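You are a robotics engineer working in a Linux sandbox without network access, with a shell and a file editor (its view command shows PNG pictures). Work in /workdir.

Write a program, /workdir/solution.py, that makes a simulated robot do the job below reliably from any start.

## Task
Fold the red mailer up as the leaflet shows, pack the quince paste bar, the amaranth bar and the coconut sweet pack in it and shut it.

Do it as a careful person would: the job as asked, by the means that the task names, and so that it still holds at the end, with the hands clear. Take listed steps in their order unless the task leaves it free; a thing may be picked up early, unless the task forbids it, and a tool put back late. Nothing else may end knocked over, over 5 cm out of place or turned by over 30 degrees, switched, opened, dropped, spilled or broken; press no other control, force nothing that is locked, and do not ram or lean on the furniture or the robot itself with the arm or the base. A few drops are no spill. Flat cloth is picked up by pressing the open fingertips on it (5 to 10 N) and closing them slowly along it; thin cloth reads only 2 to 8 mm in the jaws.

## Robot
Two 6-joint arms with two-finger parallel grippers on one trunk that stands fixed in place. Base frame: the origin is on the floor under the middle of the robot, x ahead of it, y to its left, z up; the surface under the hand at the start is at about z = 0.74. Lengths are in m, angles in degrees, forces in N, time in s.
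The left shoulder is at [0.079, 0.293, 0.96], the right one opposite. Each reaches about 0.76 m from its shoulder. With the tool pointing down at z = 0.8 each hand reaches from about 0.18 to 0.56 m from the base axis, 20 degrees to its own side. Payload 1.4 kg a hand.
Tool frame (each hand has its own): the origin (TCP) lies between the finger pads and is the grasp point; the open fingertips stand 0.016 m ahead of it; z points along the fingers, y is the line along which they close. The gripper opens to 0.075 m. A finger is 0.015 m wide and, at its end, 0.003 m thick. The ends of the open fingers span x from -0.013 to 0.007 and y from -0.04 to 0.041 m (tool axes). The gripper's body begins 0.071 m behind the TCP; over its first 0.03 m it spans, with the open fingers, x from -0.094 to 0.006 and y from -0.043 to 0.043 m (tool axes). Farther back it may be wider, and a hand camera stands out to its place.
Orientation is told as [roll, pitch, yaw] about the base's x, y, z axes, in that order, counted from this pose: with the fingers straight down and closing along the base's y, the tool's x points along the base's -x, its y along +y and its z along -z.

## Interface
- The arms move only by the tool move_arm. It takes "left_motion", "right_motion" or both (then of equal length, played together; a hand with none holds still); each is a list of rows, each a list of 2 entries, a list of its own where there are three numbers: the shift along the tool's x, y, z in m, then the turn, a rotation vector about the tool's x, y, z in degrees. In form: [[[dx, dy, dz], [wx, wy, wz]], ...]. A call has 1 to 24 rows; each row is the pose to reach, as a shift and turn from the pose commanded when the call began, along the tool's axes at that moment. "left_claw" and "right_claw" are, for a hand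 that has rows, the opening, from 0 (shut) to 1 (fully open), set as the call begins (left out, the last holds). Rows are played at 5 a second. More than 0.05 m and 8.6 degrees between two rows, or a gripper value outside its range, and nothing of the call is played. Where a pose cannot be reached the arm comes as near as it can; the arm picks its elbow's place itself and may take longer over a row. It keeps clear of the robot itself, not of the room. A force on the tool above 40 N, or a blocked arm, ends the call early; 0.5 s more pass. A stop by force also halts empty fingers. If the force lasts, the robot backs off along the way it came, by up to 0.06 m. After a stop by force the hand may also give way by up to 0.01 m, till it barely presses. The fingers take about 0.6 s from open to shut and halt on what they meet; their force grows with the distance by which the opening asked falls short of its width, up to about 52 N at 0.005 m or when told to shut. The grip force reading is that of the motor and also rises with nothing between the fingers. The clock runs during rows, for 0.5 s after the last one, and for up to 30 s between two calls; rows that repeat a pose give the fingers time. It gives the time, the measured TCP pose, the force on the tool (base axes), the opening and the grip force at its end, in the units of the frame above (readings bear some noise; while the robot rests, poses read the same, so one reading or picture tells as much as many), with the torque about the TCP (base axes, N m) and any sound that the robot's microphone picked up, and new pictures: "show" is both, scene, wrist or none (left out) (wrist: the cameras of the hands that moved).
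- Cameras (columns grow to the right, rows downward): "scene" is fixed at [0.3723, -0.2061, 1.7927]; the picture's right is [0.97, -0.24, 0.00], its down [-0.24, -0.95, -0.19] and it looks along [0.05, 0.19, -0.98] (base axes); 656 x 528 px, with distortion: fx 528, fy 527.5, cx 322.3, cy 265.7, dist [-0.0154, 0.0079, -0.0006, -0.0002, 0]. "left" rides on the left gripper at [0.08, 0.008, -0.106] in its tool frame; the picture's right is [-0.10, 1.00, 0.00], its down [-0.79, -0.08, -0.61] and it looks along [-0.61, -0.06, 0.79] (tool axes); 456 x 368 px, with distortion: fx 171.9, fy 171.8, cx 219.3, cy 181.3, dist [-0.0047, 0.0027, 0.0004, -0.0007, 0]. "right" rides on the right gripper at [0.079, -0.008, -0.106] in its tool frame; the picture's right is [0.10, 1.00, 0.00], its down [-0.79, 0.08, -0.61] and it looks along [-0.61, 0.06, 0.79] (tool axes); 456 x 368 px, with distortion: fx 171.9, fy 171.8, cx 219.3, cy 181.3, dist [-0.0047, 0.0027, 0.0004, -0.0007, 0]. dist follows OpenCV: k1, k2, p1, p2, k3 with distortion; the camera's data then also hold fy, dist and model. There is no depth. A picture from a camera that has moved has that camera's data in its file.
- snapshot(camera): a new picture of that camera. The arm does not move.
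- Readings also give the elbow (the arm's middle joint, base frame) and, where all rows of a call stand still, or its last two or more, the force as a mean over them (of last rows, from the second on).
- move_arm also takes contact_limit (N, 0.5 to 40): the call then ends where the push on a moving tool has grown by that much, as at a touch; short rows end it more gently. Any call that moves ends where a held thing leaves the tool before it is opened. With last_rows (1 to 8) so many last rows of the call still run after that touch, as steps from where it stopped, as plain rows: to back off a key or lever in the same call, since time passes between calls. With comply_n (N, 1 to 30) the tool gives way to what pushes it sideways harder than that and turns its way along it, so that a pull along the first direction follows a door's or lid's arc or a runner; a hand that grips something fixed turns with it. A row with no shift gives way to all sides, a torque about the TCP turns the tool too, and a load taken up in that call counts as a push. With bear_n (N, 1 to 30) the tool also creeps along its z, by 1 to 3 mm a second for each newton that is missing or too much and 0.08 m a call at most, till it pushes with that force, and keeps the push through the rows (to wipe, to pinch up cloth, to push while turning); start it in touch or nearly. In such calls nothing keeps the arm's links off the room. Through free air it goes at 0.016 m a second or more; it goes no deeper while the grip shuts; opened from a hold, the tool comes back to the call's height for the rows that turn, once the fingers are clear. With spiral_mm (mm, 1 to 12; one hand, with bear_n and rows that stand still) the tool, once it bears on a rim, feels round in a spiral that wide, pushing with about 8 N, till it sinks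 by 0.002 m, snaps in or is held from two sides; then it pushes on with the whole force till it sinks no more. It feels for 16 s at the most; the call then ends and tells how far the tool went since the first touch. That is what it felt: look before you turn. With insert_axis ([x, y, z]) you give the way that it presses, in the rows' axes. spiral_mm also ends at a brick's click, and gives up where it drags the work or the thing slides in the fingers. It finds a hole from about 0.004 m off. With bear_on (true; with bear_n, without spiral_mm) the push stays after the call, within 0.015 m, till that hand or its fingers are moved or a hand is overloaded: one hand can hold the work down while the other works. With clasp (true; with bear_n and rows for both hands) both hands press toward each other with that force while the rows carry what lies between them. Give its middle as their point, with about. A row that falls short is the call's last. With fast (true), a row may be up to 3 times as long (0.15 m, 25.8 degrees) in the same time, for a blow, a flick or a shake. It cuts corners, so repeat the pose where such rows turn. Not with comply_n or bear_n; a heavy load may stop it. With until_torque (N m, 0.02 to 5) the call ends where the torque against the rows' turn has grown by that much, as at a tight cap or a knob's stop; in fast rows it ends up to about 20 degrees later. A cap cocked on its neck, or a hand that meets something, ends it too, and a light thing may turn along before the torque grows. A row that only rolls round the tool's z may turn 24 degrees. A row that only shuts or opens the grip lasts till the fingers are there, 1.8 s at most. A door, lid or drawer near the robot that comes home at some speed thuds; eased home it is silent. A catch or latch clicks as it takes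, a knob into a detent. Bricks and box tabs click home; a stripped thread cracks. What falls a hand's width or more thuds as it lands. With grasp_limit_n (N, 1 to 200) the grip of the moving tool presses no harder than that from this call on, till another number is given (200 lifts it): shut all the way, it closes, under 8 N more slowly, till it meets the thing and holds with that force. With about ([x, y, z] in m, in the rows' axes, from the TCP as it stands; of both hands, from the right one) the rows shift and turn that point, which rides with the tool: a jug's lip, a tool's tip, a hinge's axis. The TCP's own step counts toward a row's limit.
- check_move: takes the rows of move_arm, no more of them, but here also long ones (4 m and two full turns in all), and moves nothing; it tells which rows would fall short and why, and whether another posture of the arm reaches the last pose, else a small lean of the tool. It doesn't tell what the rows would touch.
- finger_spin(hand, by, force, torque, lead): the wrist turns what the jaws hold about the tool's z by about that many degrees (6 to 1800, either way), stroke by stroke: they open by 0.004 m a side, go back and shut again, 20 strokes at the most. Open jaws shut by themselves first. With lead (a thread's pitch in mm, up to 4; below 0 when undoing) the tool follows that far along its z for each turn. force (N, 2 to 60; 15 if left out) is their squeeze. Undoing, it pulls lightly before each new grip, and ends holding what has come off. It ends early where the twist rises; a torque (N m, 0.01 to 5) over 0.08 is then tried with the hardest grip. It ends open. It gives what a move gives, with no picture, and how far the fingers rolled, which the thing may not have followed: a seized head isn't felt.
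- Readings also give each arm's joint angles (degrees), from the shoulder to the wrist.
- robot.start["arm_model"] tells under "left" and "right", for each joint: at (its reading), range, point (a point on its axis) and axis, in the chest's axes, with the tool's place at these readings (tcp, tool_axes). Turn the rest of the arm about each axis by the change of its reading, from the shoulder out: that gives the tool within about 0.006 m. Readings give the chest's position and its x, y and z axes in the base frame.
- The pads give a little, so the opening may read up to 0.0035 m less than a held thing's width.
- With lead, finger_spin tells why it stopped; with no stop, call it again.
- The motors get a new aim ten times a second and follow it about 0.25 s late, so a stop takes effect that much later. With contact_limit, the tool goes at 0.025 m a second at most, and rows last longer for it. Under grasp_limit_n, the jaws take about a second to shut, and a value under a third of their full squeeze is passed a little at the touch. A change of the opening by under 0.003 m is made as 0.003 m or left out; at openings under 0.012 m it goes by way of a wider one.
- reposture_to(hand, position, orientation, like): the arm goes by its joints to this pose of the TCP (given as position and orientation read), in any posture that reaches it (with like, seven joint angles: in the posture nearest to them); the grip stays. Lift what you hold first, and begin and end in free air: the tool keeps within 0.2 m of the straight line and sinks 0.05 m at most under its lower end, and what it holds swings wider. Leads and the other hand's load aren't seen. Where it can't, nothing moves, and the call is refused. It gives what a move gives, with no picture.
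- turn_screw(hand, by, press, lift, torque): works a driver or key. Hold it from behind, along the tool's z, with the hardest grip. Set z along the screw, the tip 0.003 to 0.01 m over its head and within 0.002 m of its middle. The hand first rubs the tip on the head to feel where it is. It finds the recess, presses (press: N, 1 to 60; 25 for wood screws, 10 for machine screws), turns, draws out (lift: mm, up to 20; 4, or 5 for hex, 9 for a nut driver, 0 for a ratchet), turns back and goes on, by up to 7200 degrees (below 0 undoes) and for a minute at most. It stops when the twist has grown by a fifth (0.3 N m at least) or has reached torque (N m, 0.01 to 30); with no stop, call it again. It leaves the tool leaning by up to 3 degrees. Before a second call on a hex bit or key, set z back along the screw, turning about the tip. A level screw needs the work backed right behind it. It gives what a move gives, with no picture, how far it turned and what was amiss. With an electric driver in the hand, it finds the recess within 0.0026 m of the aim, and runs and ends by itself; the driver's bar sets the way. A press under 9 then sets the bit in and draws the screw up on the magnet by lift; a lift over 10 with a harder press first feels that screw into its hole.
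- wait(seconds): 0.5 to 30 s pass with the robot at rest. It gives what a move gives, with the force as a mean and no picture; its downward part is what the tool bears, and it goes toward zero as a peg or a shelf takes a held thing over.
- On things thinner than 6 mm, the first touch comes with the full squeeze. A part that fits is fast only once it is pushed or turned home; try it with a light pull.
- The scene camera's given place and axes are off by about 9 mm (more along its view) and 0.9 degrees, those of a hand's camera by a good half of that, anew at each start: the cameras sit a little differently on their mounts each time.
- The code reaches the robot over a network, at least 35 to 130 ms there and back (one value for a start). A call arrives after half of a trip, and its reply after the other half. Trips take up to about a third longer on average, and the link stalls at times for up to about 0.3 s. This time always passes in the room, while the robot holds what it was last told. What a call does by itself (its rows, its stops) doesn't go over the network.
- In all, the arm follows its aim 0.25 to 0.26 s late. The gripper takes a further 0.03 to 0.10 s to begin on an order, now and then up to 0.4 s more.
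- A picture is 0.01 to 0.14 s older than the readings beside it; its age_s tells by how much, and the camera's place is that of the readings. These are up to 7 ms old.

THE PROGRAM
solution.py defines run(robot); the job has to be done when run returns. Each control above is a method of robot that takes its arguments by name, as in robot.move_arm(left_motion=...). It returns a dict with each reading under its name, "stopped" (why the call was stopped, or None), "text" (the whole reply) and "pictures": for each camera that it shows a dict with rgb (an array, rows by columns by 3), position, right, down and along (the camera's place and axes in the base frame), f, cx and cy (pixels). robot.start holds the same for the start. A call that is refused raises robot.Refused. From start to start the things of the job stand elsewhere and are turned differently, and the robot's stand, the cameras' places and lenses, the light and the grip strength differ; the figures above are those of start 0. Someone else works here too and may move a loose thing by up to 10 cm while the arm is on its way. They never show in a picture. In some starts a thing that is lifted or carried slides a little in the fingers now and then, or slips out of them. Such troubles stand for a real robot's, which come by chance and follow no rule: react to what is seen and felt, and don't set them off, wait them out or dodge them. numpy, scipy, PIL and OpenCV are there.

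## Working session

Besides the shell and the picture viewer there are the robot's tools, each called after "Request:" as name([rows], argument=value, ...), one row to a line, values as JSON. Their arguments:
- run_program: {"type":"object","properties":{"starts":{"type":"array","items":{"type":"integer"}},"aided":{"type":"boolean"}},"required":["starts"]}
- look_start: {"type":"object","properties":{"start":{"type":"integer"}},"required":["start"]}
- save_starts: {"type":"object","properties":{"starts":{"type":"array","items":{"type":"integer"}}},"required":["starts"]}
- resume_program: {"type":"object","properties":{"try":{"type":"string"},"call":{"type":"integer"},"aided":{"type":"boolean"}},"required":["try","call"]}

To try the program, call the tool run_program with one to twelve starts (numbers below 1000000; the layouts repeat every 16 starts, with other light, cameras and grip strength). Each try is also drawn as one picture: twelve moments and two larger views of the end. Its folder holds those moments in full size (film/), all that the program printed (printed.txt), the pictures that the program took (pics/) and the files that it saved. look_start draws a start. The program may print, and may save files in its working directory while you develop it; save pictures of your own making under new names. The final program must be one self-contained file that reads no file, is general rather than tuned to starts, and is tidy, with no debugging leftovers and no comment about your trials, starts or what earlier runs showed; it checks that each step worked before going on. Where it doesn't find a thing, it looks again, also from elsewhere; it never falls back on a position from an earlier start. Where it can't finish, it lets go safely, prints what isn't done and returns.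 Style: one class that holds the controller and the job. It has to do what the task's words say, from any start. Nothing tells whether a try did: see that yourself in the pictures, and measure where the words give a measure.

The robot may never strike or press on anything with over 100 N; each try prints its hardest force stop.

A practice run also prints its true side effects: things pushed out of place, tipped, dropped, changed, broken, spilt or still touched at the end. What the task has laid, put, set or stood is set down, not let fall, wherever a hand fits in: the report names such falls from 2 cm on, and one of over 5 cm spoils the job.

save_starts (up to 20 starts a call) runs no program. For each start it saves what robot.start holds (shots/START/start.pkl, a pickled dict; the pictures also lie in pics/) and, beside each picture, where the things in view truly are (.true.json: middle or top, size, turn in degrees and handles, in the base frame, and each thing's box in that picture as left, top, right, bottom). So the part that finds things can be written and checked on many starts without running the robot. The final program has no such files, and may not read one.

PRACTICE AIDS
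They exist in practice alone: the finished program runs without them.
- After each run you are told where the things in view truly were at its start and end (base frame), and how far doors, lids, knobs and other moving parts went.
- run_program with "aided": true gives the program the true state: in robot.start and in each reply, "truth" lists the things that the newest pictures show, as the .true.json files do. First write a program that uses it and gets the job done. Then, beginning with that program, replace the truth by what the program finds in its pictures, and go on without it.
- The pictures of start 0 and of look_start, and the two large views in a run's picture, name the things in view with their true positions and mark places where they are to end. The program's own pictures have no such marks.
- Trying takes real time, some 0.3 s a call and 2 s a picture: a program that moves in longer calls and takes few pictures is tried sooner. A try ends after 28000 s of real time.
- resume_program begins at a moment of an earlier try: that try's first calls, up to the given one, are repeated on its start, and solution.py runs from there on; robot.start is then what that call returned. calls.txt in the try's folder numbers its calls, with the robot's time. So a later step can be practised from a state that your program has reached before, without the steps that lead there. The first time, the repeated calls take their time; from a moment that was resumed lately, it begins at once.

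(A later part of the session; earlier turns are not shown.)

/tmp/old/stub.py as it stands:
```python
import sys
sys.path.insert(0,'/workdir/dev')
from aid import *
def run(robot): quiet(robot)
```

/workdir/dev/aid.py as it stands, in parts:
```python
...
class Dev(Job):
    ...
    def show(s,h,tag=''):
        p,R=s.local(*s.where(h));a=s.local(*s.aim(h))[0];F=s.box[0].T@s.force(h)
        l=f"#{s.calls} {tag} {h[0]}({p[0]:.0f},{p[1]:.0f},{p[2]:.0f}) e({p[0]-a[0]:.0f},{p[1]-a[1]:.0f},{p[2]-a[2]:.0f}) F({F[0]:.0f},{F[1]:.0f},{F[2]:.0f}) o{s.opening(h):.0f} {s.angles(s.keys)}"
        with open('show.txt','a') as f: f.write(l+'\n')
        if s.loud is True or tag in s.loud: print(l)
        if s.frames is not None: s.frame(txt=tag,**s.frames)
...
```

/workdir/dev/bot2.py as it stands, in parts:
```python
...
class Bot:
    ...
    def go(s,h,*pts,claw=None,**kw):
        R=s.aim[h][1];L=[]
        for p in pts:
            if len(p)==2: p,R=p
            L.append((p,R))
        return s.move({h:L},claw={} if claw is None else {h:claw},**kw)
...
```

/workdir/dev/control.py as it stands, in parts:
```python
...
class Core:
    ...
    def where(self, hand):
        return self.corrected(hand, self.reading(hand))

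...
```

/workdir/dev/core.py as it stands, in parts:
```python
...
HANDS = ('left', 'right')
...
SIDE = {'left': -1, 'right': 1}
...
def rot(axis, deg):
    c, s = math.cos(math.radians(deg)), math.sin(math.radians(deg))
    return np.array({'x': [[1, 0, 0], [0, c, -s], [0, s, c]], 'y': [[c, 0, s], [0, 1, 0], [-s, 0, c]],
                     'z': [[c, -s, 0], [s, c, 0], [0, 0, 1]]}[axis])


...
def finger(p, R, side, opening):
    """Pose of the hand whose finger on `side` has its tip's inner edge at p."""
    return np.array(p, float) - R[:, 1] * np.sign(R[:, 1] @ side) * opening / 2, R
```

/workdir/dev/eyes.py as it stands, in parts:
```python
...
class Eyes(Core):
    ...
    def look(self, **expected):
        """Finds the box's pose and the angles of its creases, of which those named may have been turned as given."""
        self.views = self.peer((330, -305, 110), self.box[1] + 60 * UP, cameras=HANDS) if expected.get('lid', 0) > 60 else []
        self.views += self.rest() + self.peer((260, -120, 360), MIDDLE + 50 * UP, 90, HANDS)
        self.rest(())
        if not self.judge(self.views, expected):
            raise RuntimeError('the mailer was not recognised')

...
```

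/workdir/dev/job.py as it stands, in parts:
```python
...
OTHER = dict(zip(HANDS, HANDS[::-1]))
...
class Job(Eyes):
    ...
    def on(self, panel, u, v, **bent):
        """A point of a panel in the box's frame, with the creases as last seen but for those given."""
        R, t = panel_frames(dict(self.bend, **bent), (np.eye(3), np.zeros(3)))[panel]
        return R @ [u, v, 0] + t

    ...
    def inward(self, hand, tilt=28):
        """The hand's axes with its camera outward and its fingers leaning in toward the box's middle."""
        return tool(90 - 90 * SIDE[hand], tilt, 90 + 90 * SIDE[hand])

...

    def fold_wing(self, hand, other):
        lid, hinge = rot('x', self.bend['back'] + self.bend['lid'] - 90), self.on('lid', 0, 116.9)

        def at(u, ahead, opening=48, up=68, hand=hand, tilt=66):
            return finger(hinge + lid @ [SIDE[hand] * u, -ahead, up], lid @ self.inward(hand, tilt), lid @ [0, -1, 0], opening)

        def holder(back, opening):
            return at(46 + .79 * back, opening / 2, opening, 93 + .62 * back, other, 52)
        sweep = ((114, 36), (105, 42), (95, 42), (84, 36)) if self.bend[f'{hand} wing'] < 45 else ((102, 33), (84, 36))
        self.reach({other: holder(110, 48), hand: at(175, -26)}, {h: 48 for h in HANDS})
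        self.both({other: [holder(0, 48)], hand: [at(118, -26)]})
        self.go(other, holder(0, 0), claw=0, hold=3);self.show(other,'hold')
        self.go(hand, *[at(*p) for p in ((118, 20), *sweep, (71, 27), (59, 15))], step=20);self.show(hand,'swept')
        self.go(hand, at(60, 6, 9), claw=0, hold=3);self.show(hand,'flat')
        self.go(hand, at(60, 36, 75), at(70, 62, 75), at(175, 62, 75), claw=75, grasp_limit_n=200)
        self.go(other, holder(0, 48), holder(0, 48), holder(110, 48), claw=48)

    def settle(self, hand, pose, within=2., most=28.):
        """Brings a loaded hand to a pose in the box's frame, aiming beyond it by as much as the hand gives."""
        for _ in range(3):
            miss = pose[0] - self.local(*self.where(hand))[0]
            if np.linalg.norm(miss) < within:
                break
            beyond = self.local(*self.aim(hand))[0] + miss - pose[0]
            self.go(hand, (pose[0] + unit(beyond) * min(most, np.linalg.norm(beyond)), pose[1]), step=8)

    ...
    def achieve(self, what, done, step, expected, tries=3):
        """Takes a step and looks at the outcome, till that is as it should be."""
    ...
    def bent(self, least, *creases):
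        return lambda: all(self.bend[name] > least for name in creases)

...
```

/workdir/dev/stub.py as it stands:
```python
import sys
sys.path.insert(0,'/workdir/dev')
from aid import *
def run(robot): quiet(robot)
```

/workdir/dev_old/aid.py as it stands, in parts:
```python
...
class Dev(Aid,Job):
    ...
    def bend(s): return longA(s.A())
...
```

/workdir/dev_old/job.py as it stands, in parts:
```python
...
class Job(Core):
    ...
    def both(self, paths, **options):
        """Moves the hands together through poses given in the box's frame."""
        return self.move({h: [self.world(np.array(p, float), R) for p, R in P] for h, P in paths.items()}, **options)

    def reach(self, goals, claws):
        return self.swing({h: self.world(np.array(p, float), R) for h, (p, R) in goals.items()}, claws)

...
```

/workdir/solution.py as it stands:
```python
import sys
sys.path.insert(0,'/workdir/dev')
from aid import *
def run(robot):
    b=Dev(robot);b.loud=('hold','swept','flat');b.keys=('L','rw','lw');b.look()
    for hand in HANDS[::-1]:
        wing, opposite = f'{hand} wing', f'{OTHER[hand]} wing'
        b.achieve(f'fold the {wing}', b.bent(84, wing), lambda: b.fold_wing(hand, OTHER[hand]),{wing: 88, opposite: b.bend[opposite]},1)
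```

```bash
cd /workdir; cp dev/stub.py solution.py
```

```text
(no output)
```

Request:
run_program(starts=[1,28,18,20], aided=true)

```text
start 1: the program ran to its end; ended at 690 s after 455 calls; force stops 0; side effects: none; picture: runs/091_start1/film.png
truly, at the start (base frame, m): red mailer middle [0.465, -0.091, 0.741], turned 28.0 degrees; quince paste bar middle [0.363, 0.269, 0.75], turned -73.0 degrees; red mailer inside top [0.464, -0.088, 0.743], turned 28.0 degrees; amaranth bar middle [0.551, 0.308, 0.749], turned 145.0 degrees; coconut sweet pack middle [0.444, -0.336, 0.749], turned 18.0 degrees; red mailer tuck flap middle [0.346, 0.136, 0.741], turned to -0.0 degrees (shut 90.0, open 0.0); red mailer left outer wall middle [0.352, -0.151, 0.741], turned to -0.0 degrees (shut 90.0, open 0.0); red mailer left wall top middle [0.324, -0.166, 0.741], turned to 0.0 degrees (shut 90.0, open 0.0); red mailer left inner wall middle [0.296, -0.18, 0.741], turned to 0.0 degrees (shut 90.0, open 0.0); red mailer left front ear middle [0.399, -0.224, 0.741], turned to -0.0 degrees (shut 90.0, open 0.0); red mailer lid middle [0.384, 0.063, 0.741], turned to -0.0 degrees (shut 90.0, open 0.0); red mailer left lid wing middle [0.288, 0.014, 0.741], turned to 0.0 degrees (shut 90.0, open 0.0); red mailer left back ear middle [0.318, -0.071, 0.741], turned to 0.0 degrees (shut 90.0, open 0.0); red mailer back wall middle [0.424, -0.013, 0.741], turned to -0.0 degrees (shut 90.0, open 0.0); red mailer front wall middle [0.506, -0.169, 0.741], turned to 0.0 degrees (shut 90.0, open 0.0); red mailer right lid wing middle [0.48, 0.115, 0.741], turned to 0.0 degrees (shut 90.0, open 0.0)
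truly, at the end (base frame, m): red mailer left wall top middle [0.354, 0.094, 0.8], turned to 80.9 degrees (shut 90.0, open 0.0); red mailer right wall top middle [0.393, -0.092, 0.8], turned to 80.5 degrees (shut 90.0, open 0.0); red mailer left outer wall middle [0.354, 0.097, 0.771], turned to 89.6 degrees (shut 90.0, open 0.0); red mailer left inner wall middle [0.355, 0.09, 0.772], turned to 98.3 degrees (shut 90.0, open 0.0); red mailer left lid wing middle [0.356, 0.086, 0.776], turned to 90.5 degrees (shut 90.0, open 0.0); red mailer right outer wall middle [0.394, -0.096, 0.771], turned to 89.6 degrees (shut 90.0, open 0.0); red mailer right inner wall middle [0.393, -0.089, 0.772], turned to 98.7 degrees (shut 90.0, open 0.0); red mailer front wall middle [0.316, -0.011, 0.77], turned to 89.5 degrees (shut 90.0, open 0.0); red mailer tuck flap middle [0.319, -0.011, 0.769], turned to 88.1 degrees (shut 90.0, open 0.0); red mailer lid middle [0.375, 0.001, 0.797], turned to 91.4 degrees (shut 90.0, open 0.0); red mailer back wall middle [0.431, 0.013, 0.771], turned to 90.9 degrees (shut 90.0, open 0.0)
truly, parts that move: red mailer tuck flap turns from 90 (shut) to 0 (open) degrees: -0 at the start, -0 to 113.2 on the way, 88.1 at the end; red mailer left outer wall turns from 90 (shut) to 0 (open) degrees: -0 at the start, -0 to 90.4 on the way, 89.6 at the end; red mailer left wall top turns from 90 (shut) to 0 (open) degrees: 0 at the start, 0 to 99.5 on the way, 80.9 at the end; red mailer left inner wall turns from 90 (shut) to 0 (open) degrees: 0 at the start, 0 to 112.7 on the way, 98.3 at the end; red mailer left front ear turns from 90 (shut) to 0 (open) degrees: -0 at the start, -7.5 to 136.6 on the way, 89.5 at the end; red mailer lid turns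 from 90 (shut) to 0 (open) degrees: -0 at the start, -29 to 91.5 on the way, 91.4 at the end; red mailer left lid wing turns from 90 (shut) to 0 (open) degrees: 0 at the start, 0 to 172 on the way, 90.5 at the end; red mailer left back ear turns from 90 (shut) to 0 (open) degrees: 0 at the start, -78.4 to 133.2 on the way, 89.5 at the end
retries {'start the flaps': 2, 'set the box straight': 2, 'fold the left wing': 2}
The mailer is folded, packed and shut.
L=91 T=88 li=98 lw=90 ri=99 rw=90 |0,1,0 r-0,0,0 qui 49,5,13 y0 t0 | ama -59,3,12 y-1 t0 | coc -5,1,12 y0 t0 |

start 28: the program ran to its end; ended at 752 s after 485 calls; force stops 0; side effects: none; picture: runs/091_start28/film.png
truly, at the start (base frame, m): red mailer middle [0.386, 0.015, 0.741], turned -84.0 degrees; quince paste bar middle [0.333, 0.281, 0.75], turned -149.0 degrees; red mailer inside top [0.39, 0.016, 0.743], turned -84.0 degrees; amaranth bar middle [0.581, 0.278, 0.749], turned 22.0 degrees; coconut sweet pack middle [0.531, -0.208, 0.749], turned -17.0 degrees; red mailer left inner wall middle [0.365, 0.206, 0.741], turned to 0.0 degrees (shut 90.0, open 0.0); red mailer right front ear middle [0.314, -0.115, 0.741], turned to -0.0 degrees (shut 90.0, open 0.0); red mailer left wall top middle [0.369, 0.174, 0.741], turned to 0.0 degrees (shut 90.0, open 0.0); red mailer front wall middle [0.299, 0.005, 0.741], turned to 0.0 degrees (shut 90.0, open 0.0); red mailer left outer wall middle [0.372, 0.142, 0.741], turned to -0.0 degrees (shut 90.0, open 0.0); red mailer left front ear middle [0.287, 0.126, 0.741], turned to -0.0 degrees (shut 90.0, open 0.0); red mailer right outer wall middle [0.401, -0.112, 0.741], turned to -0.0 degrees (shut 90.0, open 0.0); red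 mailer right wall top middle [0.404, -0.144, 0.741], turned to 0.0 degrees (shut 90.0, open 0.0); red mailer left back ear middle [0.459, 0.145, 0.741], turned to 0.0 degrees (shut 90.0, open 0.0); red mailer right inner wall middle [0.408, -0.175, 0.741], turned to 0.0 degrees (shut 90.0, open 0.0); red mailer right back ear middle [0.486, -0.096, 0.741], turned to 0.0 degrees (shut 90.0, open 0.0)
truly, at the end (base frame, m): red mailer left wall top middle [0.357, 0.09, 0.8], turned to 80.2 degrees (shut 90.0, open 0.0); red mailer right wall top middle [0.397, -0.096, 0.8], turned to 79.4 degrees (shut 90.0, open 0.0); red mailer left outer wall middle [0.356, 0.093, 0.771], turned to 89.6 degrees (shut 90.0, open 0.0); red mailer left inner wall middle [0.358, 0.086, 0.772], turned to 99.0 degrees (shut 90.0, open 0.0); red mailer left lid wing middle [0.359, 0.082, 0.776], turned to 90.3 degrees (shut 90.0, open 0.0); red mailer right outer wall middle [0.398, -0.099, 0.771], turned to 89.6 degrees (shut 90.0, open 0.0); red mailer right inner wall middle [0.397, -0.092, 0.772], turned to 99.8 degrees (shut 90.0, open 0.0); red mailer front wall middle [0.319, -0.016, 0.77], turned to 89.5 degrees (shut 90.0, open 0.0); red mailer tuck flap middle [0.322, -0.015, 0.769], turned to 88.1 degrees (shut 90.0, open 0.0); red mailer lid middle [0.378, -0.003, 0.797], turned to 91.5 degrees (shut 90.0, open 0.0); red mailer back wall middle [0.434, 0.01, 0.771], turned to 90.9 degrees (shut 90.0, open 0.0)
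truly, parts that move: red mailer left inner wall turns from 90 (shut) to 0 (open) degrees: 0 at the start, 0 to 110.6 on the way, 99 at the end; red mailer right front ear turns from 90 (shut) to 0 (open) degrees: -0 at the start, -13.8 to 130.9 on the way, 89.5 at the end; red mailer left wall top turns from 90 (shut) to 0 (open) degrees: 0 at the start, -0.1 to 99.2 on the way, 80.2 at the end; red mailer front wall turns from 90 (shut) to 0 (open) degrees: 0 at the start, 0 to 141.4 on the way, 89.5 at the end; red mailer left outer wall turns from 90 (shut) to 0 (open) degrees: -0 at the start, -0 to 90.4 on the way, 89.6 at the end; red mailer left front ear turns from 90 (shut) to 0 (open) degrees: -0 at the start, -13.8 to 136.7 on the way, 89.5 at the end; red mailer right outer wall turns from 90 (shut) to 0 (open) degrees: -0 at the start, -0.1 to 90.4 on the way, 89.6 at the end; red mailer right wall top turns from 90 (shut) to 0 (open) degrees: 0 at the start, 0 to 88.9 on the way, 79.4 at the end
retries {'set the box straight': 3, 'fold the right wing': 2}
The mailer is folded, packed and shut.
L=92 T=88 li=99 lw=90 ri=100 rw=91 |0,1,-0 r-0,0,0 qui 53,13,13 y-2 t0 | ama -59,1,12 y3 t0 | coc -3,-2,12 y-0 t0 |

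start 18: the program ran to its end; ended at 851 s after 549 calls; force stops 0; side effects: none; picture: runs/091_start18/film.png
truly, at the start (base frame, m): red mailer middle [0.446, -0.118, 0.741], turned -89.0 degrees; quince paste bar middle [0.678, 0.136, 0.75], turned -60.0 degrees; red mailer inside top [0.45, -0.118, 0.743], turned -89.0 degrees; amaranth bar middle [0.52, 0.244, 0.749], turned 161.0 degrees; coconut sweet pack middle [0.603, -0.348, 0.749], turned -165.0 degrees; red mailer left front ear middle [0.358, 0.002, 0.741], turned to -0.0 degrees (shut 90.0, open 0.0); red mailer left inner wall middle [0.444, 0.073, 0.741], turned to 0.0 degrees (shut 90.0, open 0.0); red mailer left wall top middle [0.444, 0.041, 0.741], turned to 0.0 degrees (shut 90.0, open 0.0); red mailer left outer wall middle [0.445, 0.009, 0.741], turned to -0.0 degrees (shut 90.0, open 0.0); red mailer front wall middle [0.358, -0.119, 0.741], turned to 0.0 degrees (shut 90.0, open 0.0); red mailer right front ear middle [0.361, -0.24, 0.741], turned to -0.0 degrees (shut 90.0, open 0.0); red mailer left back ear middle [0.531, 0.004, 0.741], turned to 0.0 degrees (shut 90.0, open 0.0); red mailer right outer wall middle [0.447, -0.246, 0.741], turned to -0.0 degrees (shut 90.0, open 0.0); red mailer right wall top middle [0.448, -0.278, 0.741], turned to 0.0 degrees (shut 90.0, open 0.0); red mailer right inner wall middle [0.448, -0.31, 0.741], turned to 0.0 degrees (shut 90.0, open 0.0); red mailer back wall middle [0.534, -0.117, 0.741], turned to -0.0 degrees (shut 90.0, open 0.0)
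truly, at the end (base frame, m): red mailer middle [0.386, 0.002, 0.741], turned -78.0 degrees; red mailer left wall top middle [0.366, 0.095, 0.8], turned to 80.4 degrees (shut 90.0, open 0.0); red mailer right wall top middle [0.406, -0.091, 0.8], turned to 79.1 degrees (shut 90.0, open 0.0); red mailer left outer wall middle [0.365, 0.098, 0.771], turned to 89.6 degrees (shut 90.0, open 0.0); red mailer left inner wall middle [0.366, 0.091, 0.772], turned to 98.8 degrees (shut 90.0, open 0.0); red mailer left lid wing middle [0.368, 0.087, 0.776], turned to 90.6 degrees (shut 90.0, open 0.0); red mailer right outer wall middle [0.407, -0.094, 0.771], turned to 89.6 degrees (shut 90.0, open 0.0); red mailer right inner wall middle [0.405, -0.088, 0.772], turned to 100.1 degrees (shut 90.0, open 0.0); red mailer front wall middle [0.328, -0.011, 0.77], turned to 89.6 degrees (shut 90.0, open 0.0); red mailer tuck flap middle [0.331, -0.01, 0.769], turned to 88.0 degrees (shut 90.0, open 0.0); red mailer lid middle [0.387, 0.002, 0.797], turned to 91.5 degrees (shut 90.0, open 0.0); red mailer back wall middle [0.443, 0.014, 0.771], turned to 90.8 degrees (shut 90.0, open 0.0)
truly, parts that move: red mailer left front ear turns from 90 (shut) to 0 (open) degrees: -0 at the start, -11.7 to 136 on the way, 89.5 at the end; red mailer left inner wall turns from 90 (shut) to 0 (open) degrees: 0 at the start, 0 to 104.5 on the way, 98.8 at the end; red mailer left wall top turns from 90 (shut) to 0 (open) degrees: 0 at the start, 0 to 99.5 on the way, 80.4 at the end; red mailer left outer wall turns from 90 (shut) to 0 (open) degrees: -0 at the start, -0 to 90.4 on the way, 89.6 at the end; red mailer front wall turns from 90 (shut) to 0 (open) degrees: 0 at the start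, 0 to 140.4 on the way, 89.6 at the end; red mailer right front ear turns from 90 (shut) to 0 (open) degrees: -0 at the start, -11.7 to 134.7 on the way, 89.5 at the end; red mailer left back ear turns from 90 (shut) to 0 (open) degrees: 0 at the start, -78.9 to 135.6 on the way, 89.5 at the end; red mailer right outer wall turns from 90 (shut) to 0 (open) degrees: -0 at the start, -0.8 to 90.4 on the way, 89.6 at the end
retries {'start the flaps': 2, 'set the box straight': 3, 'fold the right wing': 2}
   ># 249 the left forearm leant on something, up to 6 N
The mailer is folded, packed and shut.
L=92 T=88 li=99 lw=91 ri=100 rw=91 |1,0,-0 r-0,0,-0 qui 50,0,13 y-2 t0 | ama -54,8,12 y4 t0 | coc -4,-0,12 y2 t0 |

start 20: the program ran to its end; ended at 629 s after 420 calls; force stops 0; side effects: none; picture: runs/091_start20/film.png
truly, at the start (base frame, m): red mailer middle [0.508, 0.201, 0.741], turned -162.0 degrees; quince paste bar middle [0.399, 0.447, 0.75], turned 147.0 degrees; red mailer inside top [0.509, 0.197, 0.743], turned -162.0 degrees; amaranth bar middle [0.631, 0.394, 0.749], turned -125.0 degrees; coconut sweet pack middle [0.408, -0.181, 0.749], turned 136.0 degrees; red mailer right front ear middle [0.366, 0.246, 0.741], turned to -0.0 degrees (shut 90.0, open 0.0); red mailer right inner wall middle [0.326, 0.141, 0.741], turned to 0.0 degrees (shut 90.0, open 0.0); red mailer right wall top middle [0.356, 0.151, 0.741], turned to 0.0 degrees (shut 90.0, open 0.0); red mailer right back ear middle [0.42, 0.081, 0.741], turned to 0.0 degrees (shut 90.0, open 0.0); red mailer right lid wing middle [0.46, 0.0, 0.741], turned to 0.0 degrees (shut 90.0, open 0.0); red mailer right outer wall middle [0.387, 0.161, 0.741],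 turned to -0.0 degrees (shut 90.0, open 0.0); red mailer front wall middle [0.481, 0.284, 0.741], turned to 0.0 degrees (shut 90.0, open 0.0); red mailer back wall middle [0.536, 0.117, 0.741], turned to -0.0 degrees (shut 90.0, open 0.0); red mailer lid middle [0.562, 0.035, 0.741], turned to -0.0 degrees (shut 90.0, open 0.0); red mailer left front ear middle [0.596, 0.321, 0.741], turned to -0.0 degrees (shut 90.0, open 0.0); red mailer tuck flap middle [0.588, -0.044, 0.741], turned to -0.0 degrees (shut 90.0, open 0.0)
truly, at the end (base frame, m): red mailer left wall top middle [0.359, 0.09, 0.8], turned to 81.5 degrees (shut 90.0, open 0.0); red mailer right wall top middle [0.396, -0.096, 0.8], turned to 82.1 degrees (shut 90.0, open 0.0); red mailer left outer wall middle [0.358, 0.094, 0.771], turned to 89.6 degrees (shut 90.0, open 0.0); red mailer left inner wall middle [0.36, 0.087, 0.772], turned to 97.7 degrees (shut 90.0, open 0.0); red mailer left lid wing middle [0.361, 0.082, 0.776], turned to 90.5 degrees (shut 90.0, open 0.0); red mailer right outer wall middle [0.397, -0.1, 0.771], turned to 89.6 degrees (shut 90.0, open 0.0); red mailer right inner wall middle [0.395, -0.093, 0.772], turned to 97.2 degrees (shut 90.0, open 0.0); red mailer front wall middle [0.319, -0.015, 0.77], turned to 89.5 degrees (shut 90.0, open 0.0); red mailer tuck flap middle [0.322, -0.014, 0.769], turned to 88.0 degrees (shut 90.0, open 0.0); red mailer lid middle [0.378, -0.003, 0.797], turned to 91.5 degrees (shut 90.0, open 0.0); red mailer back wall middle [0.435, 0.008, 0.771], turned to 90.8 degrees (shut 90.0, open 0.0)
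truly, parts that move: red mailer right front ear turns from 90 (shut) to 0 (open) degrees: -0 at the start, -11.1 to 131.2 on the way, 89.5 at the end; red mailer right inner wall turns from 90 (shut) to 0 (open) degrees: 0 at the start, -0.1 to 111.9 on the way, 97.2 at the end; red mailer right wall top turns from 90 (shut) to 0 (open) degrees: 0 at the start, -0.1 to 98 on the way, 82.1 at the end; red mailer right back ear turns from 90 (shut) to 0 (open) degrees: 0 at the start, -78.9 to 130.4 on the way, 89.5 at the end; red mailer right lid wing turns from 90 (shut) to 0 (open) degrees: 0 at the start, 0 to 172 on the way, 91.9 at the end; red mailer right outer wall turns from 90 (shut) to 0 (open) degrees: -0 at the start, -0.5 to 90.4 on the way, 89.6 at the end; red mailer front wall turns from 90 (shut) to 0 (open) degrees: 0 at the start, 0 to 140.1 on the way, 89.5 at the end; red mailer back wall turns from 90 (shut) to 0 (open) degrees: -0 at the start, -0 to 161.5 on the way, 90.8 at the end
retries {'set the box straight': 3}
   ># 100 the left wrist leant on something, up to 5 N
The mailer is folded, packed and shut.
L=92 T=88 li=98 lw=90 ri=97 rw=92 |-0,0,-0 r-0,0,0 qui 54,8,13 y2 t0 | ama -55,7,12 y1 t0 | coc -1,4,12 y1 t0 |
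```

```bash
cd /workdir; for r in 091_start1 091_start28 091_start18 091_start20; do echo "--- $r"; grep -v "^   >#\|^adjust\|^flat\|^stroke" runs/$r/log.txt | awk '/== pack the quince/{p=1} p' | cut -c1-150; done
```

```text
--- 091_start1
== pack the quince paste bar @279 t=423
look  [393.   3. -89.] err [1. 1. 0.] 0.82 1s
[48.  6.  1.] qui 47,8,13 y1 t0 | ama -378,34,9 y-1 t0 | coc 383,12,9 y-2 t0 | 
== pack the amaranth bar @296 t=452
look  [393.   4. -89.] err [ 1.  0. -0.] 0.82 1s
[-55.   9.  -0.] qui 47,8,13 y1 t0 | ama -54,9,12 y-1 t0 | coc 383,12,9 y-2 t0 | 
== pack the coconut sweet pack @313 t=481
look  [393.   4. -89.] err [ 1.  0. -0.] 0.81 1s
[-6.  3.  2.] qui 50,9,13 y3 t0 | ama -58,10,12 y-2 t0 | coc -4,5,12 y-0 t0 | 
== fold the right wing @330 t=511
look lw=0 rw=91 [394.   7. -89.] err [ 1.  1. -0.] 0.81 1s
== fold the left wing @345 t=533
look lw=33(36) rw=91 [387.   5. -88.] err [ 2.  1. -0.] 0.82 1s
== fold the left wing @360 t=554
look lw=91 rw=91 [387.   3. -87.] err [ 1.  0. -0.] 0.82 1s
== fold the tuck flap @375 t=576
look T=49 [389.   6. -88.] err [ 1.  0. -0.] 0.83 1s
== lower the lid @389 t=597
== set the box straight @389 t=597
look  [373.   1. -79.] err [ 0. -0.  0.] 0.84 1s
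look L=40(43) lw=90 rw=91 [373.   1. -79.] err [-1. -0. -0.] 0.87 1s
== tuck the flap in @419 t=640
look L=70 T=102(105) [374.   1. -78.] err [ 0.  0. -0.] 0.85 1s
== press the lid home @440 t=671
look L=91 T=88(105) [374.   1. -78.] err [-1.  0. -0.] 0.88 1s
The mailer is folded, packed and shut.
== end @455 t=690
--- 091_start28
== pack the quince paste bar @278 t=438
look  [410.  -8. -91.] err [ 1. -1. -0.] 0.85 1s
[50. -1. -0.] qui 50,4,13 y-0 t0 | ama -385,1,8 y2 t0 | coc 371,16,10 y1 t0 | 
== pack the amaranth bar @295 t=467
look  [410.  -8. -91.] err [ 2. -1. -0.] 0.84 1s
[-57.  -1.   0.] qui 50,4,13 y-0 t0 | ama -55,6,12 y1 t0 | coc 371,16,9 y1 t0 | 
== pack the coconut sweet pack @312 t=496
look  [410.  -8. -91.] err [ 1. -1. -0.] 0.81 1s
[-4.  4. -1.] qui 51,4,13 y-0 t0 | ama -59,6,12 y-0 t0 | coc -4,4,12 y1 t0 | 
== set the box straight @329 t=526
look  [394.  -2. -90.] err [ 1. -1.  0.] 0.81 1s
== fold the right wing @342 t=547
look lw=0 rw=28 [384.   0. -92.] err [ 2. -0.  0.] 0.80 1s
== fold the right wing @357 t=569
look lw=0 rw=91 [385.   3. -92.] err [ 2.  0. -0.] 0.83 1s
== fold the left wing @372 t=590
look lw=90 rw=91 [386.  -0. -92.] err [ 2. -0. -0.] 0.83 1s
== fold the tuck flap @387 t=612
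look T=46 [389.   2. -92.] err [ 1. -0.  0.] 0.82 1s
== lower the lid @401 t=634
== draw the quince paste bar clear of the flaps @401 t=634
look  [391.  -2. -92.] err [ 1. -0. -0.] 0.82 1s
== set the box straight @416 t=656
look  [376.  -2. -79.] err [ 0. -0.  0.] 0.84 1s
look L=39(43) lw=90 rw=91(96) [376.  -2. -79.] err [-0. -0. -0.] 0.82 1s
== tuck the flap in @446 t=700
look L=70 T=102(91) [377.  -3. -78.] err [-0.  0.  0.] 0.76 1s
== press the lid home @470 t=733
look L=92 T=88(82) [377.  -3. -78.] err [-1. -0. -0.] 0.88 1s
The mailer is folded, packed and shut.
== end @485 t=752
--- 091_start18
== pack the quince paste bar @343 t=534
look  [409.   4. -89.] err [1. 1. 0.] 0.78 1s
[50.  8. -2.] qui 49,8,13 y-1 t0 | ama -376,13,9 y0 t0 | coc 389,3,9 y0 t0 | 
== pack the amaranth bar @360 t=564
look  [409.   4. -89.] err [2. 1. 0.] 0.77 1s
[-55.   9.   0.] qui 49,9,13 y-1 t0 | ama -53,8,12 y0 t0 | coc 389,3,9 y0 t0 | 
== pack the coconut sweet pack @377 t=595
look  [409.   4. -89.] err [2. 1. 0.] 0.78 1s
[-7.  4.  2.] qui 49,9,13 y-1 t0 | ama -62,8,12 y-1 t0 | coc -6,5,12 y1 t0 | 
== set the box straight @394 t=625
look  [395.  -1. -90.] err [ 2.  1. -0.] 0.77 1s
== fold the right wing @407 t=645
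look lw=0(3) rw=30 [383.   1. -91.] err [ 2.  1. -0.] 0.79 1s
== fold the right wing @422 t=667
look lw=0 rw=91 [384.   3. -91.] err [ 2.  1. -0.] 0.79 1s
== fold the left wing @437 t=689
look lw=91 rw=91 [386.  -1. -91.] err [ 1.  1. -0.] 0.82 1s
== fold the tuck flap @452 t=711
look T=48 [386.   1. -91.] err [ 1. -0. -0.] 0.79 1s
== lower the lid @466 t=733
== draw the amaranth bar clear of the flaps @466 t=733
look  [387.   4. -91.] err [ 1.  0. -0.] 0.79 1s
== set the box straight @481 t=755
look  [382.   2. -79.] err [1. 0. 0.] 0.82 1s
look L=41(44) lw=91(100) rw=91(111) [382.   2. -79.] err [-1.  1. -0.] 0.80 1s
== tuck the flap in @511 t=799
look L=74 T=101(106) lw=91(100) rw=91(111) [386.   2. -78.] err [0. 1. 0.] 0.82 1s
== press the lid home @534 t=832
look L=92 T=88(106) lw=91(100) rw=91(111) [386.   2. -78.] err [-0.  1.  0.] 0.86 1s
The mailer is folded, packed and shut.
== end @549 t=851
--- 091_start20
== pack the quince paste bar @246 t=368
look  [405.  -6. -91.] err [ 1. -0.  0.] 0.80 1s
[49.  8.  0.] qui 48,8,13 y0 t0 | ama -405,216,8 y-34 t0 | coc 371,24,10 y1 t0 | 
== pack the amaranth bar @263 t=397
look  [405.  -5. -91.] err [2. 0. 0.] 0.79 1s
[-57.  12.  -2.] qui 49,9,13 y0 t0 | ama -54,10,12 y0 t0 | coc 371,25,9 y1 t0 | 
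== pack the coconut sweet pack @280 t=427
look  [405.  -5. -91.] err [2. 0. 0.] 0.79 1s
[-2.  3.  1.] qui 53,10,13 y1 t0 | ama -56,10,12 y0 t0 | coc -1,6,12 y0 t0 | 
== set the box straight @297 t=456
look  [391.  -2. -91.] err [ 2.  0. -0.] 0.81 1s
== fold the right wing @310 t=476
look lw=0(3) rw=92 [390.   1. -91.] err [2. 1. 0.] 0.83 1s
== fold the left wing @325 t=497
look lw=91 rw=92 [389.  -2. -90.] err [ 2.  1. -0.] 0.81 1s
== fold the tuck flap @340 t=518
look T=49 [388.  -2. -90.] err [ 1. -0. -0.] 0.80 1s
== lower the lid @354 t=538
== set the box straight @354 t=538
look  [377.  -2. -79.] err [ 1. -0.  0.] 0.82 1s
look L=42(46) lw=90 rw=92(88) [376.  -3. -80.] err [ 0. -0.  0.] 0.83 1s
== tuck the flap in @384 t=581
look L=74 T=100 [377.  -3. -79.] err [ 1. -0. -0.] 0.82 1s
== press the lid home @405 t=611
look L=92 T=88(99) [377.  -3. -79.] err [-0. -0. -0.] 0.87 1s
The mailer is folded, packed and shut.
== end @420 t=629
```

```bash
cd /workdir/dev; python boxstat.py 091_start1,091_start28,091_start18,091_start20 | tail -40; cat lookstat.py outl.py; cat runs.txt
```

```text
091_start1 307 q [ -7  10 -72] [ 0 -2  1] [ 1 -5  0]
091_start1 324 a [ 13  -9 -62] [1 5 3] [ 2  0 -2]
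091_start1 369 a [ 14 -11 -16] [3 6 2] [ 3 -3  1]
091_start28 289 q [ 2 -5  5] [-2 -6  2] [ 0 -5  0]
091_start28 306 a [-7 -6 -6] [-4 -4  0] [-2 -8 -1]
091_start28 323 a [ 16  -5 -81] [ 1  4 -1] [ 3  3 -6]
091_start28 381 q [-2 -1 15] [-1 -2  0] [ 1 -3  7]
091_start28 423 a [13  8 87] [ 1 -3  6] [ 4 -3  4]
091_start18 401 a [-2 -2 -3] [2 2 1] [-1  0 -6]
091_start18 446 a [-1 -2  0] [-1  5  9] [1 0 4]
091_start18 460 a [-1 -2  4] [0 5 0] [-1  3  4]
091_start20 334 a [ 0 -2  2] [0 2 5] [1 2 0]
091_start20 361 a [-2 -3  0] [1 5 1] [2 1 1]
q 0 36 [-1.5 -2.7  2. ] [ 4.   3.  15.9]
q 1 36 [-0.2 -1.4  0.1] [1.  1.3 2.2]
q 2 36 [ 0.1 -2.2 -0.1] [1.2 1.3 2. ]
a 0 32 [ 5.8 -4.  -9.7] [ 7.7  4.1 34.4]
a 1 32 [1.2 2.1 1.4] [1.4 2.3 2.4]
a 2 32 [ 1.3 -0.1  0.4] [1.7 2.2 2.6]
c 0 27 [-6.1 -2.3 -1. ] [12.7  1.9  4.8]
c 1 28 [-0.4 -0.3 -0.1] [1.2 1.4 1.6]
c 2 28 [-0.7 -1.8 -0.3] [1.4 1.2 1.6]
from rep import *
import collections
S=collections.defaultdict(list);D=[]
for run in sys.argv[1].split(','):
    V,LL=load(run);prev=None
    for L in LL:
        if run=='069' and L['ids'][0] in (281,306): continue
        o,b,fit,T=replay(V,L);d=np.array(figures(b.box))-figures(T['box'])-L['gauge'];d[2]=wrap(d[2]);D.append(d)
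        for k,a in T['A'].items():
            if abs(a)>3 and k not in b.locked:
                st='flat' if T['A']['back']<50 else 'open' if T['A']['lid']<20 else 'low' if T['A']['lid']<60 else 'shut'
                S[st,k.replace('left ','').replace('right ','')].append(b.bend[k]-a)
for k in sorted(S): o=np.array(S[k]);print(*k,len(o),np.percentile(o,[0,10,50,90,100]).round(0).astype(int).tolist(),end=' | ')
D=np.array(D);print('\nbox',D.mean(0),D.std(0),np.abs(D).max(0))
from rep import *
from multiprocessing import Pool
def one(run):
    V,LL=load(run);out=[]
    for L in LL:
        o,b,fit,T=replay(V,L)
        if any(abs(b.bend[k]-a)>8 and k not in b.locked and not(k=='tuck' and T['A']['lid']>60) for k,a in T['A'].items()): out.append(run+' '+o[:150])
    return out
for o in sum(Pool(2).map(one,sys.argv[1].split(','),1),[]): print(o)
071_start10,071_start2,071_start7,074_start4,074_start5,074_start6,074_start8,088_start1,088_start3,088_start9,088_start11
```

```bash
cd /workdir; for x in "091_start1 345" "091_start28 342" "091_start18 407" "091_start20 310" "091_start1 330"; do set -- $x; echo $1; awk -v a=$2 '{n=substr($1,2)+0; if(n>=a&&n<a+9)print}' runs/$1/show.txt | sed -E 's/ (B|F|T|lbe|lfe|li|lo|lt|rbe|rfe|ri|ro|rt)=-?[0-9]+//g' | cut -c1-150; awk -v a=$2 '{n=$1+0; if(n>a&&n<a+7)print}' runs/$1/moves.txt | cut -c1-200; done
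```

```text
091_start1
#348 hold r(43,79,150) e(-3,-2,-1) F(-0,-0,0) o2 L=-12 rw=91 |0,-2,1 r-0,0,0
#349 swept l(-76,89,118) e(-17,6,-6) F(-10,-4,2) o48 L=-15 lw=37 rw=91 |14,-14,1 r0,-0,1
#350 flat l(-69,78,121) e(-9,4,-5) F(-1,1,-2) o0 L=-14 lw=33 rw=91 |6,-8,1 r-0,0,1
  346 fold_wing:272 r e[-3 -1  0] dq[ 0.5 -0.9  1.6 -1.7  0.2  0.7] F[-1 -4 -1] l e[-4 -1 -2] dq[-0.4 -0.6  1.4 -1.   0.4 -0.4] F[ 1 -6  1]
  347 fold_wing:273 r e[-2 -2  1] dq[ 0.4 -0.3  0.   0.2  0.3 -0.1] F[ 1 -6  1] l e[-4  1 -1] dq[-0.5  0.2 -0.1  0.3  0.2 -0.5] F[-2  6 -1]
  348 fold_wing:274 r e[-3 -2  0] dq[ 0.5 -0.5  0.9 -1.   0.4  0.3] F[0 0 0]
  349 fold_wing:275 l e[-17   6  -7] dq[-1.5  0.1 -0.8  2.6  3.1 -2.2] F[-10  -4   2]
  350 fold_wing:276 l e[-9  5 -5] dq[-0.8  0.6 -1.   2.1  1.6 -2.1] F[-1  1 -2]
  351 fold_wing:277 l e[-2  1 -1] dq[-0.3  0.6 -0.8  0.9  0.1 -0.7] F[ 3 -4  1]
091_start28
#345 hold l(-45,83,149) e(1,0,-0) F(0,-3,0) o2 L=-14 |-1,-2,1 r0,-0,-0
#346 swept r(68,93,117) e(9,7,-6) F(5,-2,-1) o48 L=-16 rw=34 |-11,-16,0 r0,0,-2
#347 flat r(63,77,122) e(3,2,-3) F(1,3,-1) o0 L=-16 rw=28 |-7,-13,0 r0,0,-1
  343 fold_wing:272 l e[ 1 -3  3] dq[ 0.2 -0.3 -0.   0.6 -0.   0.6] F[ 0 -3  0] r e[ 1 -1 -1] dq[-0.1 -1.   1.8 -1.4  0.3 -0. ] F[-2 -6  0]
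  344 fold_wing:273 l e[ 1 -1  1] dq[ 0.1 -0.5  0.6 -0.3 -0.1 -0.3] F[-1 -3  0] r e[ 1  0 -1] dq[-0.1  0.1 -0.   0.4  0.1 -0.6] F[ 2  6 -1]
  345 fold_wing:274 l e[1 0 0] dq[ 0.1  0.6 -1.1  0.8 -0.1 -0.6] F[ 0 -3  0]
  346 fold_wing:275 r e[ 9  8 -6] dq[-0.7  0.3 -0.8  0.7  2.6 -1.7] F[ 5 -2 -1]
  347 fold_wing:276 r e[ 3  2 -4] dq[-0.2  0.3 -0.5  0.8  1.2 -0.9] F[ 1  3 -1]
  348 fold_wing:277 r e[2 0 2] dq[-0.3 -0.  -0.3  0.9  0.  -0.8] F[-1 -5  0]
091_start18
#410 hold l(-45,80,152) e(1,-1,2) F(1,1,2) o2 L=-13 |1,-4,0 r0,-0,-0
#411 swept r(76,87,113) e(17,2,-11) F(15,-5,4) o48 L=-16 rw=36 |-15,-17,1 r-1,0,0
#412 flat r(64,77,118) e(4,3,-8) F(2,5,-1) o0 L=-16 rw=30 |-7,-16,0 r-0,0,-0
  408 fold_wing:272 l e[ 0 -3  0] dq[ 0.1 -1.3  2.3 -1.  -0.  -0.6] F[ 0 -4 -1] r e[ 0  1 -1] dq[ 0.1  0.1 -0.4 -0.3  0.5  0.5] F[-1 -5  0]
  409 fold_wing:273 l e[ 2 -2  2] dq[ 0.1 -0.1  0.1  0.3 -0.7 -0.4] F[-1 -4  1] r e[ 1  1 -2] dq[ 0.   0.8 -1.4  1.3  0.5 -0.5] F[ 2  7 -2]
  410 fold_wing:274 l e[ 1 -1  2] dq[ 0.  -0.2  0.1  0.1 -0.4 -0.3] F[1 1 2]
  411 fold_wing:275 r e[ 17   3 -11] dq[-1.1 -0.3  0.4  1.6  4.3 -0.6] F[15 -5  4]
  412 fold_wing:276 r e[ 4  3 -7] dq[-0.1  0.3  0.2 -0.6  1.9 -0.5] F[ 2  5 -1]
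  413 fold_wing:277 r e[ 0 -2 -1] dq[-0.  -0.4  0.9 -0.6 -0.1 -0. ] F[-2 -4  2]
091_start20
#313 hold l(-48,80,150) e(-2,-2,-0) F(-0,-3,-0) o2 L=-14 |1,-5,0 r-0,0,0
#314 swept r(65,81,119) e(6,-4,-4) F(3,-4,2) o48 L=-15 rw=156 |-6,-11,0 r-0,0,0
#315 flat r(62,73,124) e(2,-2,-2) F(4,3,0) o5 L=-14 rw=172 |-4,-3,0 r0,-0,0
  311 fold_wing:272 l e[-1 -2  3] dq[-0.1 -1.1  1.1 -0.4  0.2  0.4] F[ 0 -2  1] r e[ 1 -3  2] dq[ 0.  -1.   1.4 -0.3  0.5  0.1] F[ 0 -1  1]
  312 fold_wing:273 l e[-2 -3  0] dq[-0.2 -1.5  2.6 -1.5 -0.   0.2] F[-1 -4  0] r e[ 0 -1 -2] dq[ 0.1 -0.6  1.4 -1.5  0.3  0.7] F[ 2  7 -1]
  313 fold_wing:274 l e[-2 -2  0] dq[-0.2 -1.1  2.  -1.1  0.1  0. ] F[ 0 -3  0]
  314 fold_wing:275 r e[ 6 -4 -4] dq[-0.3 -0.   0.   2.   1.4 -0. ] F[ 3 -4  2]
  315 fold_wing:276 r e[ 2 -2 -2] dq[-0.2  0.5 -0.6  1.8  0.1 -1. ] F[4 3 0]
  316 fold_wing:277 r e[0 0 2] dq[ 0.1 -0.  -0.3  0.6  0.  -0.3] F[-2 -5  0]
091_start1
#333 hold l(-45,83,150) e(1,2,0) F(-0,-3,-0) o2 L=-13 |0,-2,1 r0,-0,0
#334 swept r(63,80,120) e(4,-5,-4) F(2,-6,1) o48 L=-14 rw=148 |-6,-5,0 r0,0,-0
#335 flat r(61,72,123) e(1,-2,-3) F(2,4,-0) o5 L=-13 rw=172 |-4,-1,1 r-0,-0,-1
  331 fold_wing:272 l e[0 3 1] dq[ 0.1  0.1 -0.6 -0.3  0.2  0.2] F[ 0  1 -1] r e[-2 -1 -3] dq[ 0.3 -1.   2.2 -2.3  0.2  0.4] F[-1 -3 -1]
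  332 fold_wing:273 l e[2 1 0] dq[ 0.1  0.1 -0.1 -0.5 -0.1  0.4] F[1 5 1] r e[-1 -1 -3] dq[ 0.1 -0.2  1.1 -1.5  0.1  0.8] F[ 1  3 -1]
  333 fold_wing:274 l e[1 2 0] dq[ 0.1  0.4 -0.8  0.1  0.2  0.2] F[ 0 -3  0]
  334 fold_wing:275 r e[ 4 -4 -4] dq[-0.1 -0.4  1.   0.6  1.   0.1] F[ 2 -6  1]
  335 fold_wing:276 r e[ 1 -2 -3] dq[0.1 0.2 0.2 0.3 0.5 0. ] F[2 4 0]
  336 fold_wing:277 r e[-3 -1  0] dq[ 0.3 -0.3  0.9 -1.  -0.5  0.3] F[-2 -5  0]
```

```bash
cd /workdir; for r in runs/08[4-9]_start* runs/07[1-9]_start*; do [ -f $r/show.txt ] && grep " swept " $r/show.txt | grep "[lr]w=" | sed -E 's/ (B|F|T|lbe|lfe|li|lo|lt|rbe|rfe|ri|ro|rt)=-?[0-9]+//g' | sed "s|^|${r#runs/} |" | cut -c1-130; done | grep -v "o24\|o2[0-9] "
```

```text
084_start8 #340 swept r(63,72,114) e(4,-3,-4) F(1,-4,0) o48 L=-6 lw=0 rw=158 |9,-1,0 r-0,0,-1
084_start8 #351 swept l(-75,80,108) e(-16,6,-10) F(-9,-2,0) o48 L=-8 lw=45 rw=91 |8,-16,0 r-0,-0,1
084_start8 #362 swept l(-63,69,115) e(-4,-6,-4) F(-2,-5,0) o48 L=-6 lw=148 rw=91 |2,-2,0 r0,-0,-0
088_start11 #318 swept r(63,77,112) e(4,-4,-4) F(1,-5,0) o48 L=-12 rw=152 |-7,-4,0 r-0,0,-1
088_start11 #329 swept l(-78,86,104) e(-19,6,-13) F(-11,-3,-1) o48 L=-13 lw=58 rw=91 |13,-10,0 r0,-0,1
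088_start11 #340 swept l(-63,76,115) e(-4,-5,-1) F(-2,-5,0) o48 L=-12 lw=144 rw=91 |1,-0,0 r-0,0,-0
088_start3 #299 swept r(63,79,113) e(4,-6,-1) F(1,-5,1) o48 L=-16 rw=153 |-7,-7,0 r-0,0,-0
088_start3 #310 swept l(-60,81,113) e(-1,-4,-1) F(-2,-1,1) o48 L=-16 lw=154 rw=90 |7,-5,1 r-0,-0,1
088_start9 #304 swept r(59,80,114) e(0,-5,-1) F(1,-5,1) o48 L=-17 rw=158 |-7,-11,1 r0,0,-1
088_start9 #315 swept l(-60,80,108) e(-1,-5,-7) F(-3,1,1) o48 L=-16 lw=153 rw=91 |6,-4,0 r0,-0,0
089_start1 #292 swept r(67,89,106) e(8,5,-9) F(7,-5,0) o48 L=-17 rw=46 |-13,-19,1 r0,0,-1
089_start1 #303 swept l(-58,79,114) e(1,-6,-1) F(-2,-6,1) o48 L=-16 lw=151 rw=35 |4,-6,1 r-0,0,1
089_start1 #388 swept r(59,53,122) e(0,-0,2) F(2,-3,-0) o48 L=17 lw=90 rw=35 |9,12,-0 r0,0,-0
089_start1 #403 swept r(62,49,118) e(3,-2,-2) F(3,-4,0) o48 L=17 lw=90 rw=146 |-3,1,1 r0,0,0
089_start16 #329 swept r(62,82,112) e(3,-1,-3) F(3,-7,2) o48 L=-14 rw=164 |-7,-8,0 r-0,0,-0
089_start16 #340 swept l(-60,82,109) e(-1,-0,-7) F(-3,-3,1) o48 L=-15 lw=160 rw=92 |4,-7,0 r-0,-0,-0
089_start28 #398 swept r(64,95,112) e(5,12,-3) F(3,-3,1) o48 L=-16 rw=24 |-11,-16,1 r0,0,-2
089_start28 #413 swept r(62,76,112) e(3,-7,-3) F(2,-7,1) o48 L=-14 rw=162 |-6,-9,0 r-0,0,-1
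089_start28 #424 swept l(-65,77,114) e(-6,-5,-2) F(-1,-5,1) o48 L=-15 lw=150 rw=92 |5,-5,0 r0,-0,1
089_start29 #304 swept r(64,79,109) e(5,-4,-7) F(2,-6,-0) o48 L=-16 rw=157 |-9,-10,1 r0,0,0
089_start29 #315 swept l(-66,81,112) e(-7,-2,-4) F(-2,-5,1) o48 L=-15 lw=154 rw=92 |7,-6,1 r0,-0,1
089_start30 #317 swept r(73,79,108) e(14,-4,-7) F(6,-7,1) o48 L=-15 rw=131 |-11,-10,2 r-1,0,-0
089_start30 #328 swept l(-65,81,114) e(-6,-1,-1) F(-2,-5,-0) o48 L=-15 lw=152 rw=92 |6,-5,0 r-0,-0,0
089_start31 #324 swept r(64,76,111) e(5,-7,-5) F(3,-5,1) o48 L=-15 rw=151 |-12,-10,0 r0,0,-2
089_start31 #335 swept l(-65,78,111) e(-6,-4,-5) F(-3,2,-0) o48 L=-15 lw=154 rw=90 |7,-8,1 r-0,-0,0
071_start10 #317 swept r(64,82,113) e(5,-3,-2) F(3,-5,1) o48 L=-16 rw=151 |-5,-6,0 r0,0,-1
071_start10 #328 swept l(-63,82,112) e(-4,-3,-3) F(-1,-5,2) o48 L=-17 lw=154 rw=90 |8,-6,0 r0,-0,0
074_start6 #288 swept r(63,80,113) e(4,-3,-3) F(3,-6,2) o48 L=-14 rw=156 |-6,-6,1 r-0,0,-1
074_start6 #299 swept l(-64,81,118) e(-5,-1,1) F(-2,1,-0) o48 L=-14 lw=158 rw=90 |5,-9,1 r-0,0,1
074_start8 #305 swept r(59,75,118) e(0,-1,-0) F(2,-5,0) o48 L=-7 rw=163 |1,-4,0 r0,0,-1
074_start8 #316 swept l(-62,71,113) e(-3,-4,-5) F(-1,-6,0) o48 L=-7 lw=157 rw=91 |4,-6,1 r-0,0,0
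```

```bash
cd /workdir; python - <<'E'
s=open('dev/job.py').read()
old=s[s.index("    def fold_wing("):s.index("    def settle(")]
open('/tmp/old_wing.txt','w').write(old)
E
cat > solution.py <<'E'
import sys
sys.path.insert(0,'/workdir/dev')
from aid import *
class T(Dev):
    def fold_wing(self, hand, other):
        lid, hinge = rot('x', self.bend['back'] + self.bend['lid'] - 90), self.on('lid', 0, 116.9)

        def at(u, ahead, opening=60, up=66, hand=hand, tilt=66):
            return finger(hinge + lid @ [SIDE[hand] * u, -ahead, up], lid @ self.inward(hand, tilt), lid @ [0, -1, 0], opening)

        def holder(back, opening):
            return at(46 + .79 * back, opening / 2, opening, 93 + .62 * back, other, 52)
        self.reach({other: holder(110, 48), hand: at(175, -26)}, {other: 48, hand: 60})
        self.both({other: [holder(0, 48)], hand: [at(118, -26)]})
        self.go(other, holder(0, 0), claw=0, hold=3);self.show(other,'hold')
        held=self.where(other)[0]
        for p in ((120,16),(117,31),(107,44),(97,48),(87,49),(73,47),(58,36),(52,18)):
            self.go(hand, at(*p), step=20);self.show(hand,'swept');print('   ',p,(self.box[0].T@(self.where(other)[0]-held)).round(1))
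        self.go(hand, at(60, 6, 9), claw=0, hold=3);self.show(hand,'flat')
        self.go(hand, at(60, 36, 75), at(70, 62, 75), at(175, 62, 75), claw=75, grasp_limit_n=200)
        self.go(other, holder(0, 48), holder(0, 48), holder(110, 48), claw=48)
def run(robot):
    b=T(robot);b.loud=('hold','swept','flat');b.keys=('L','rw','lw');b.look()
    for hand in HANDS[::-1]:
        wing, opposite = f'{hand} wing', f'{OTHER[hand]} wing'
        b.achieve(f'fold the {wing}', b.bent(84, wing), lambda: b.fold_wing(hand, OTHER[hand]),{wing: 88, opposite: b.bend[opposite]},1)
E
```

```text
(no output)
```

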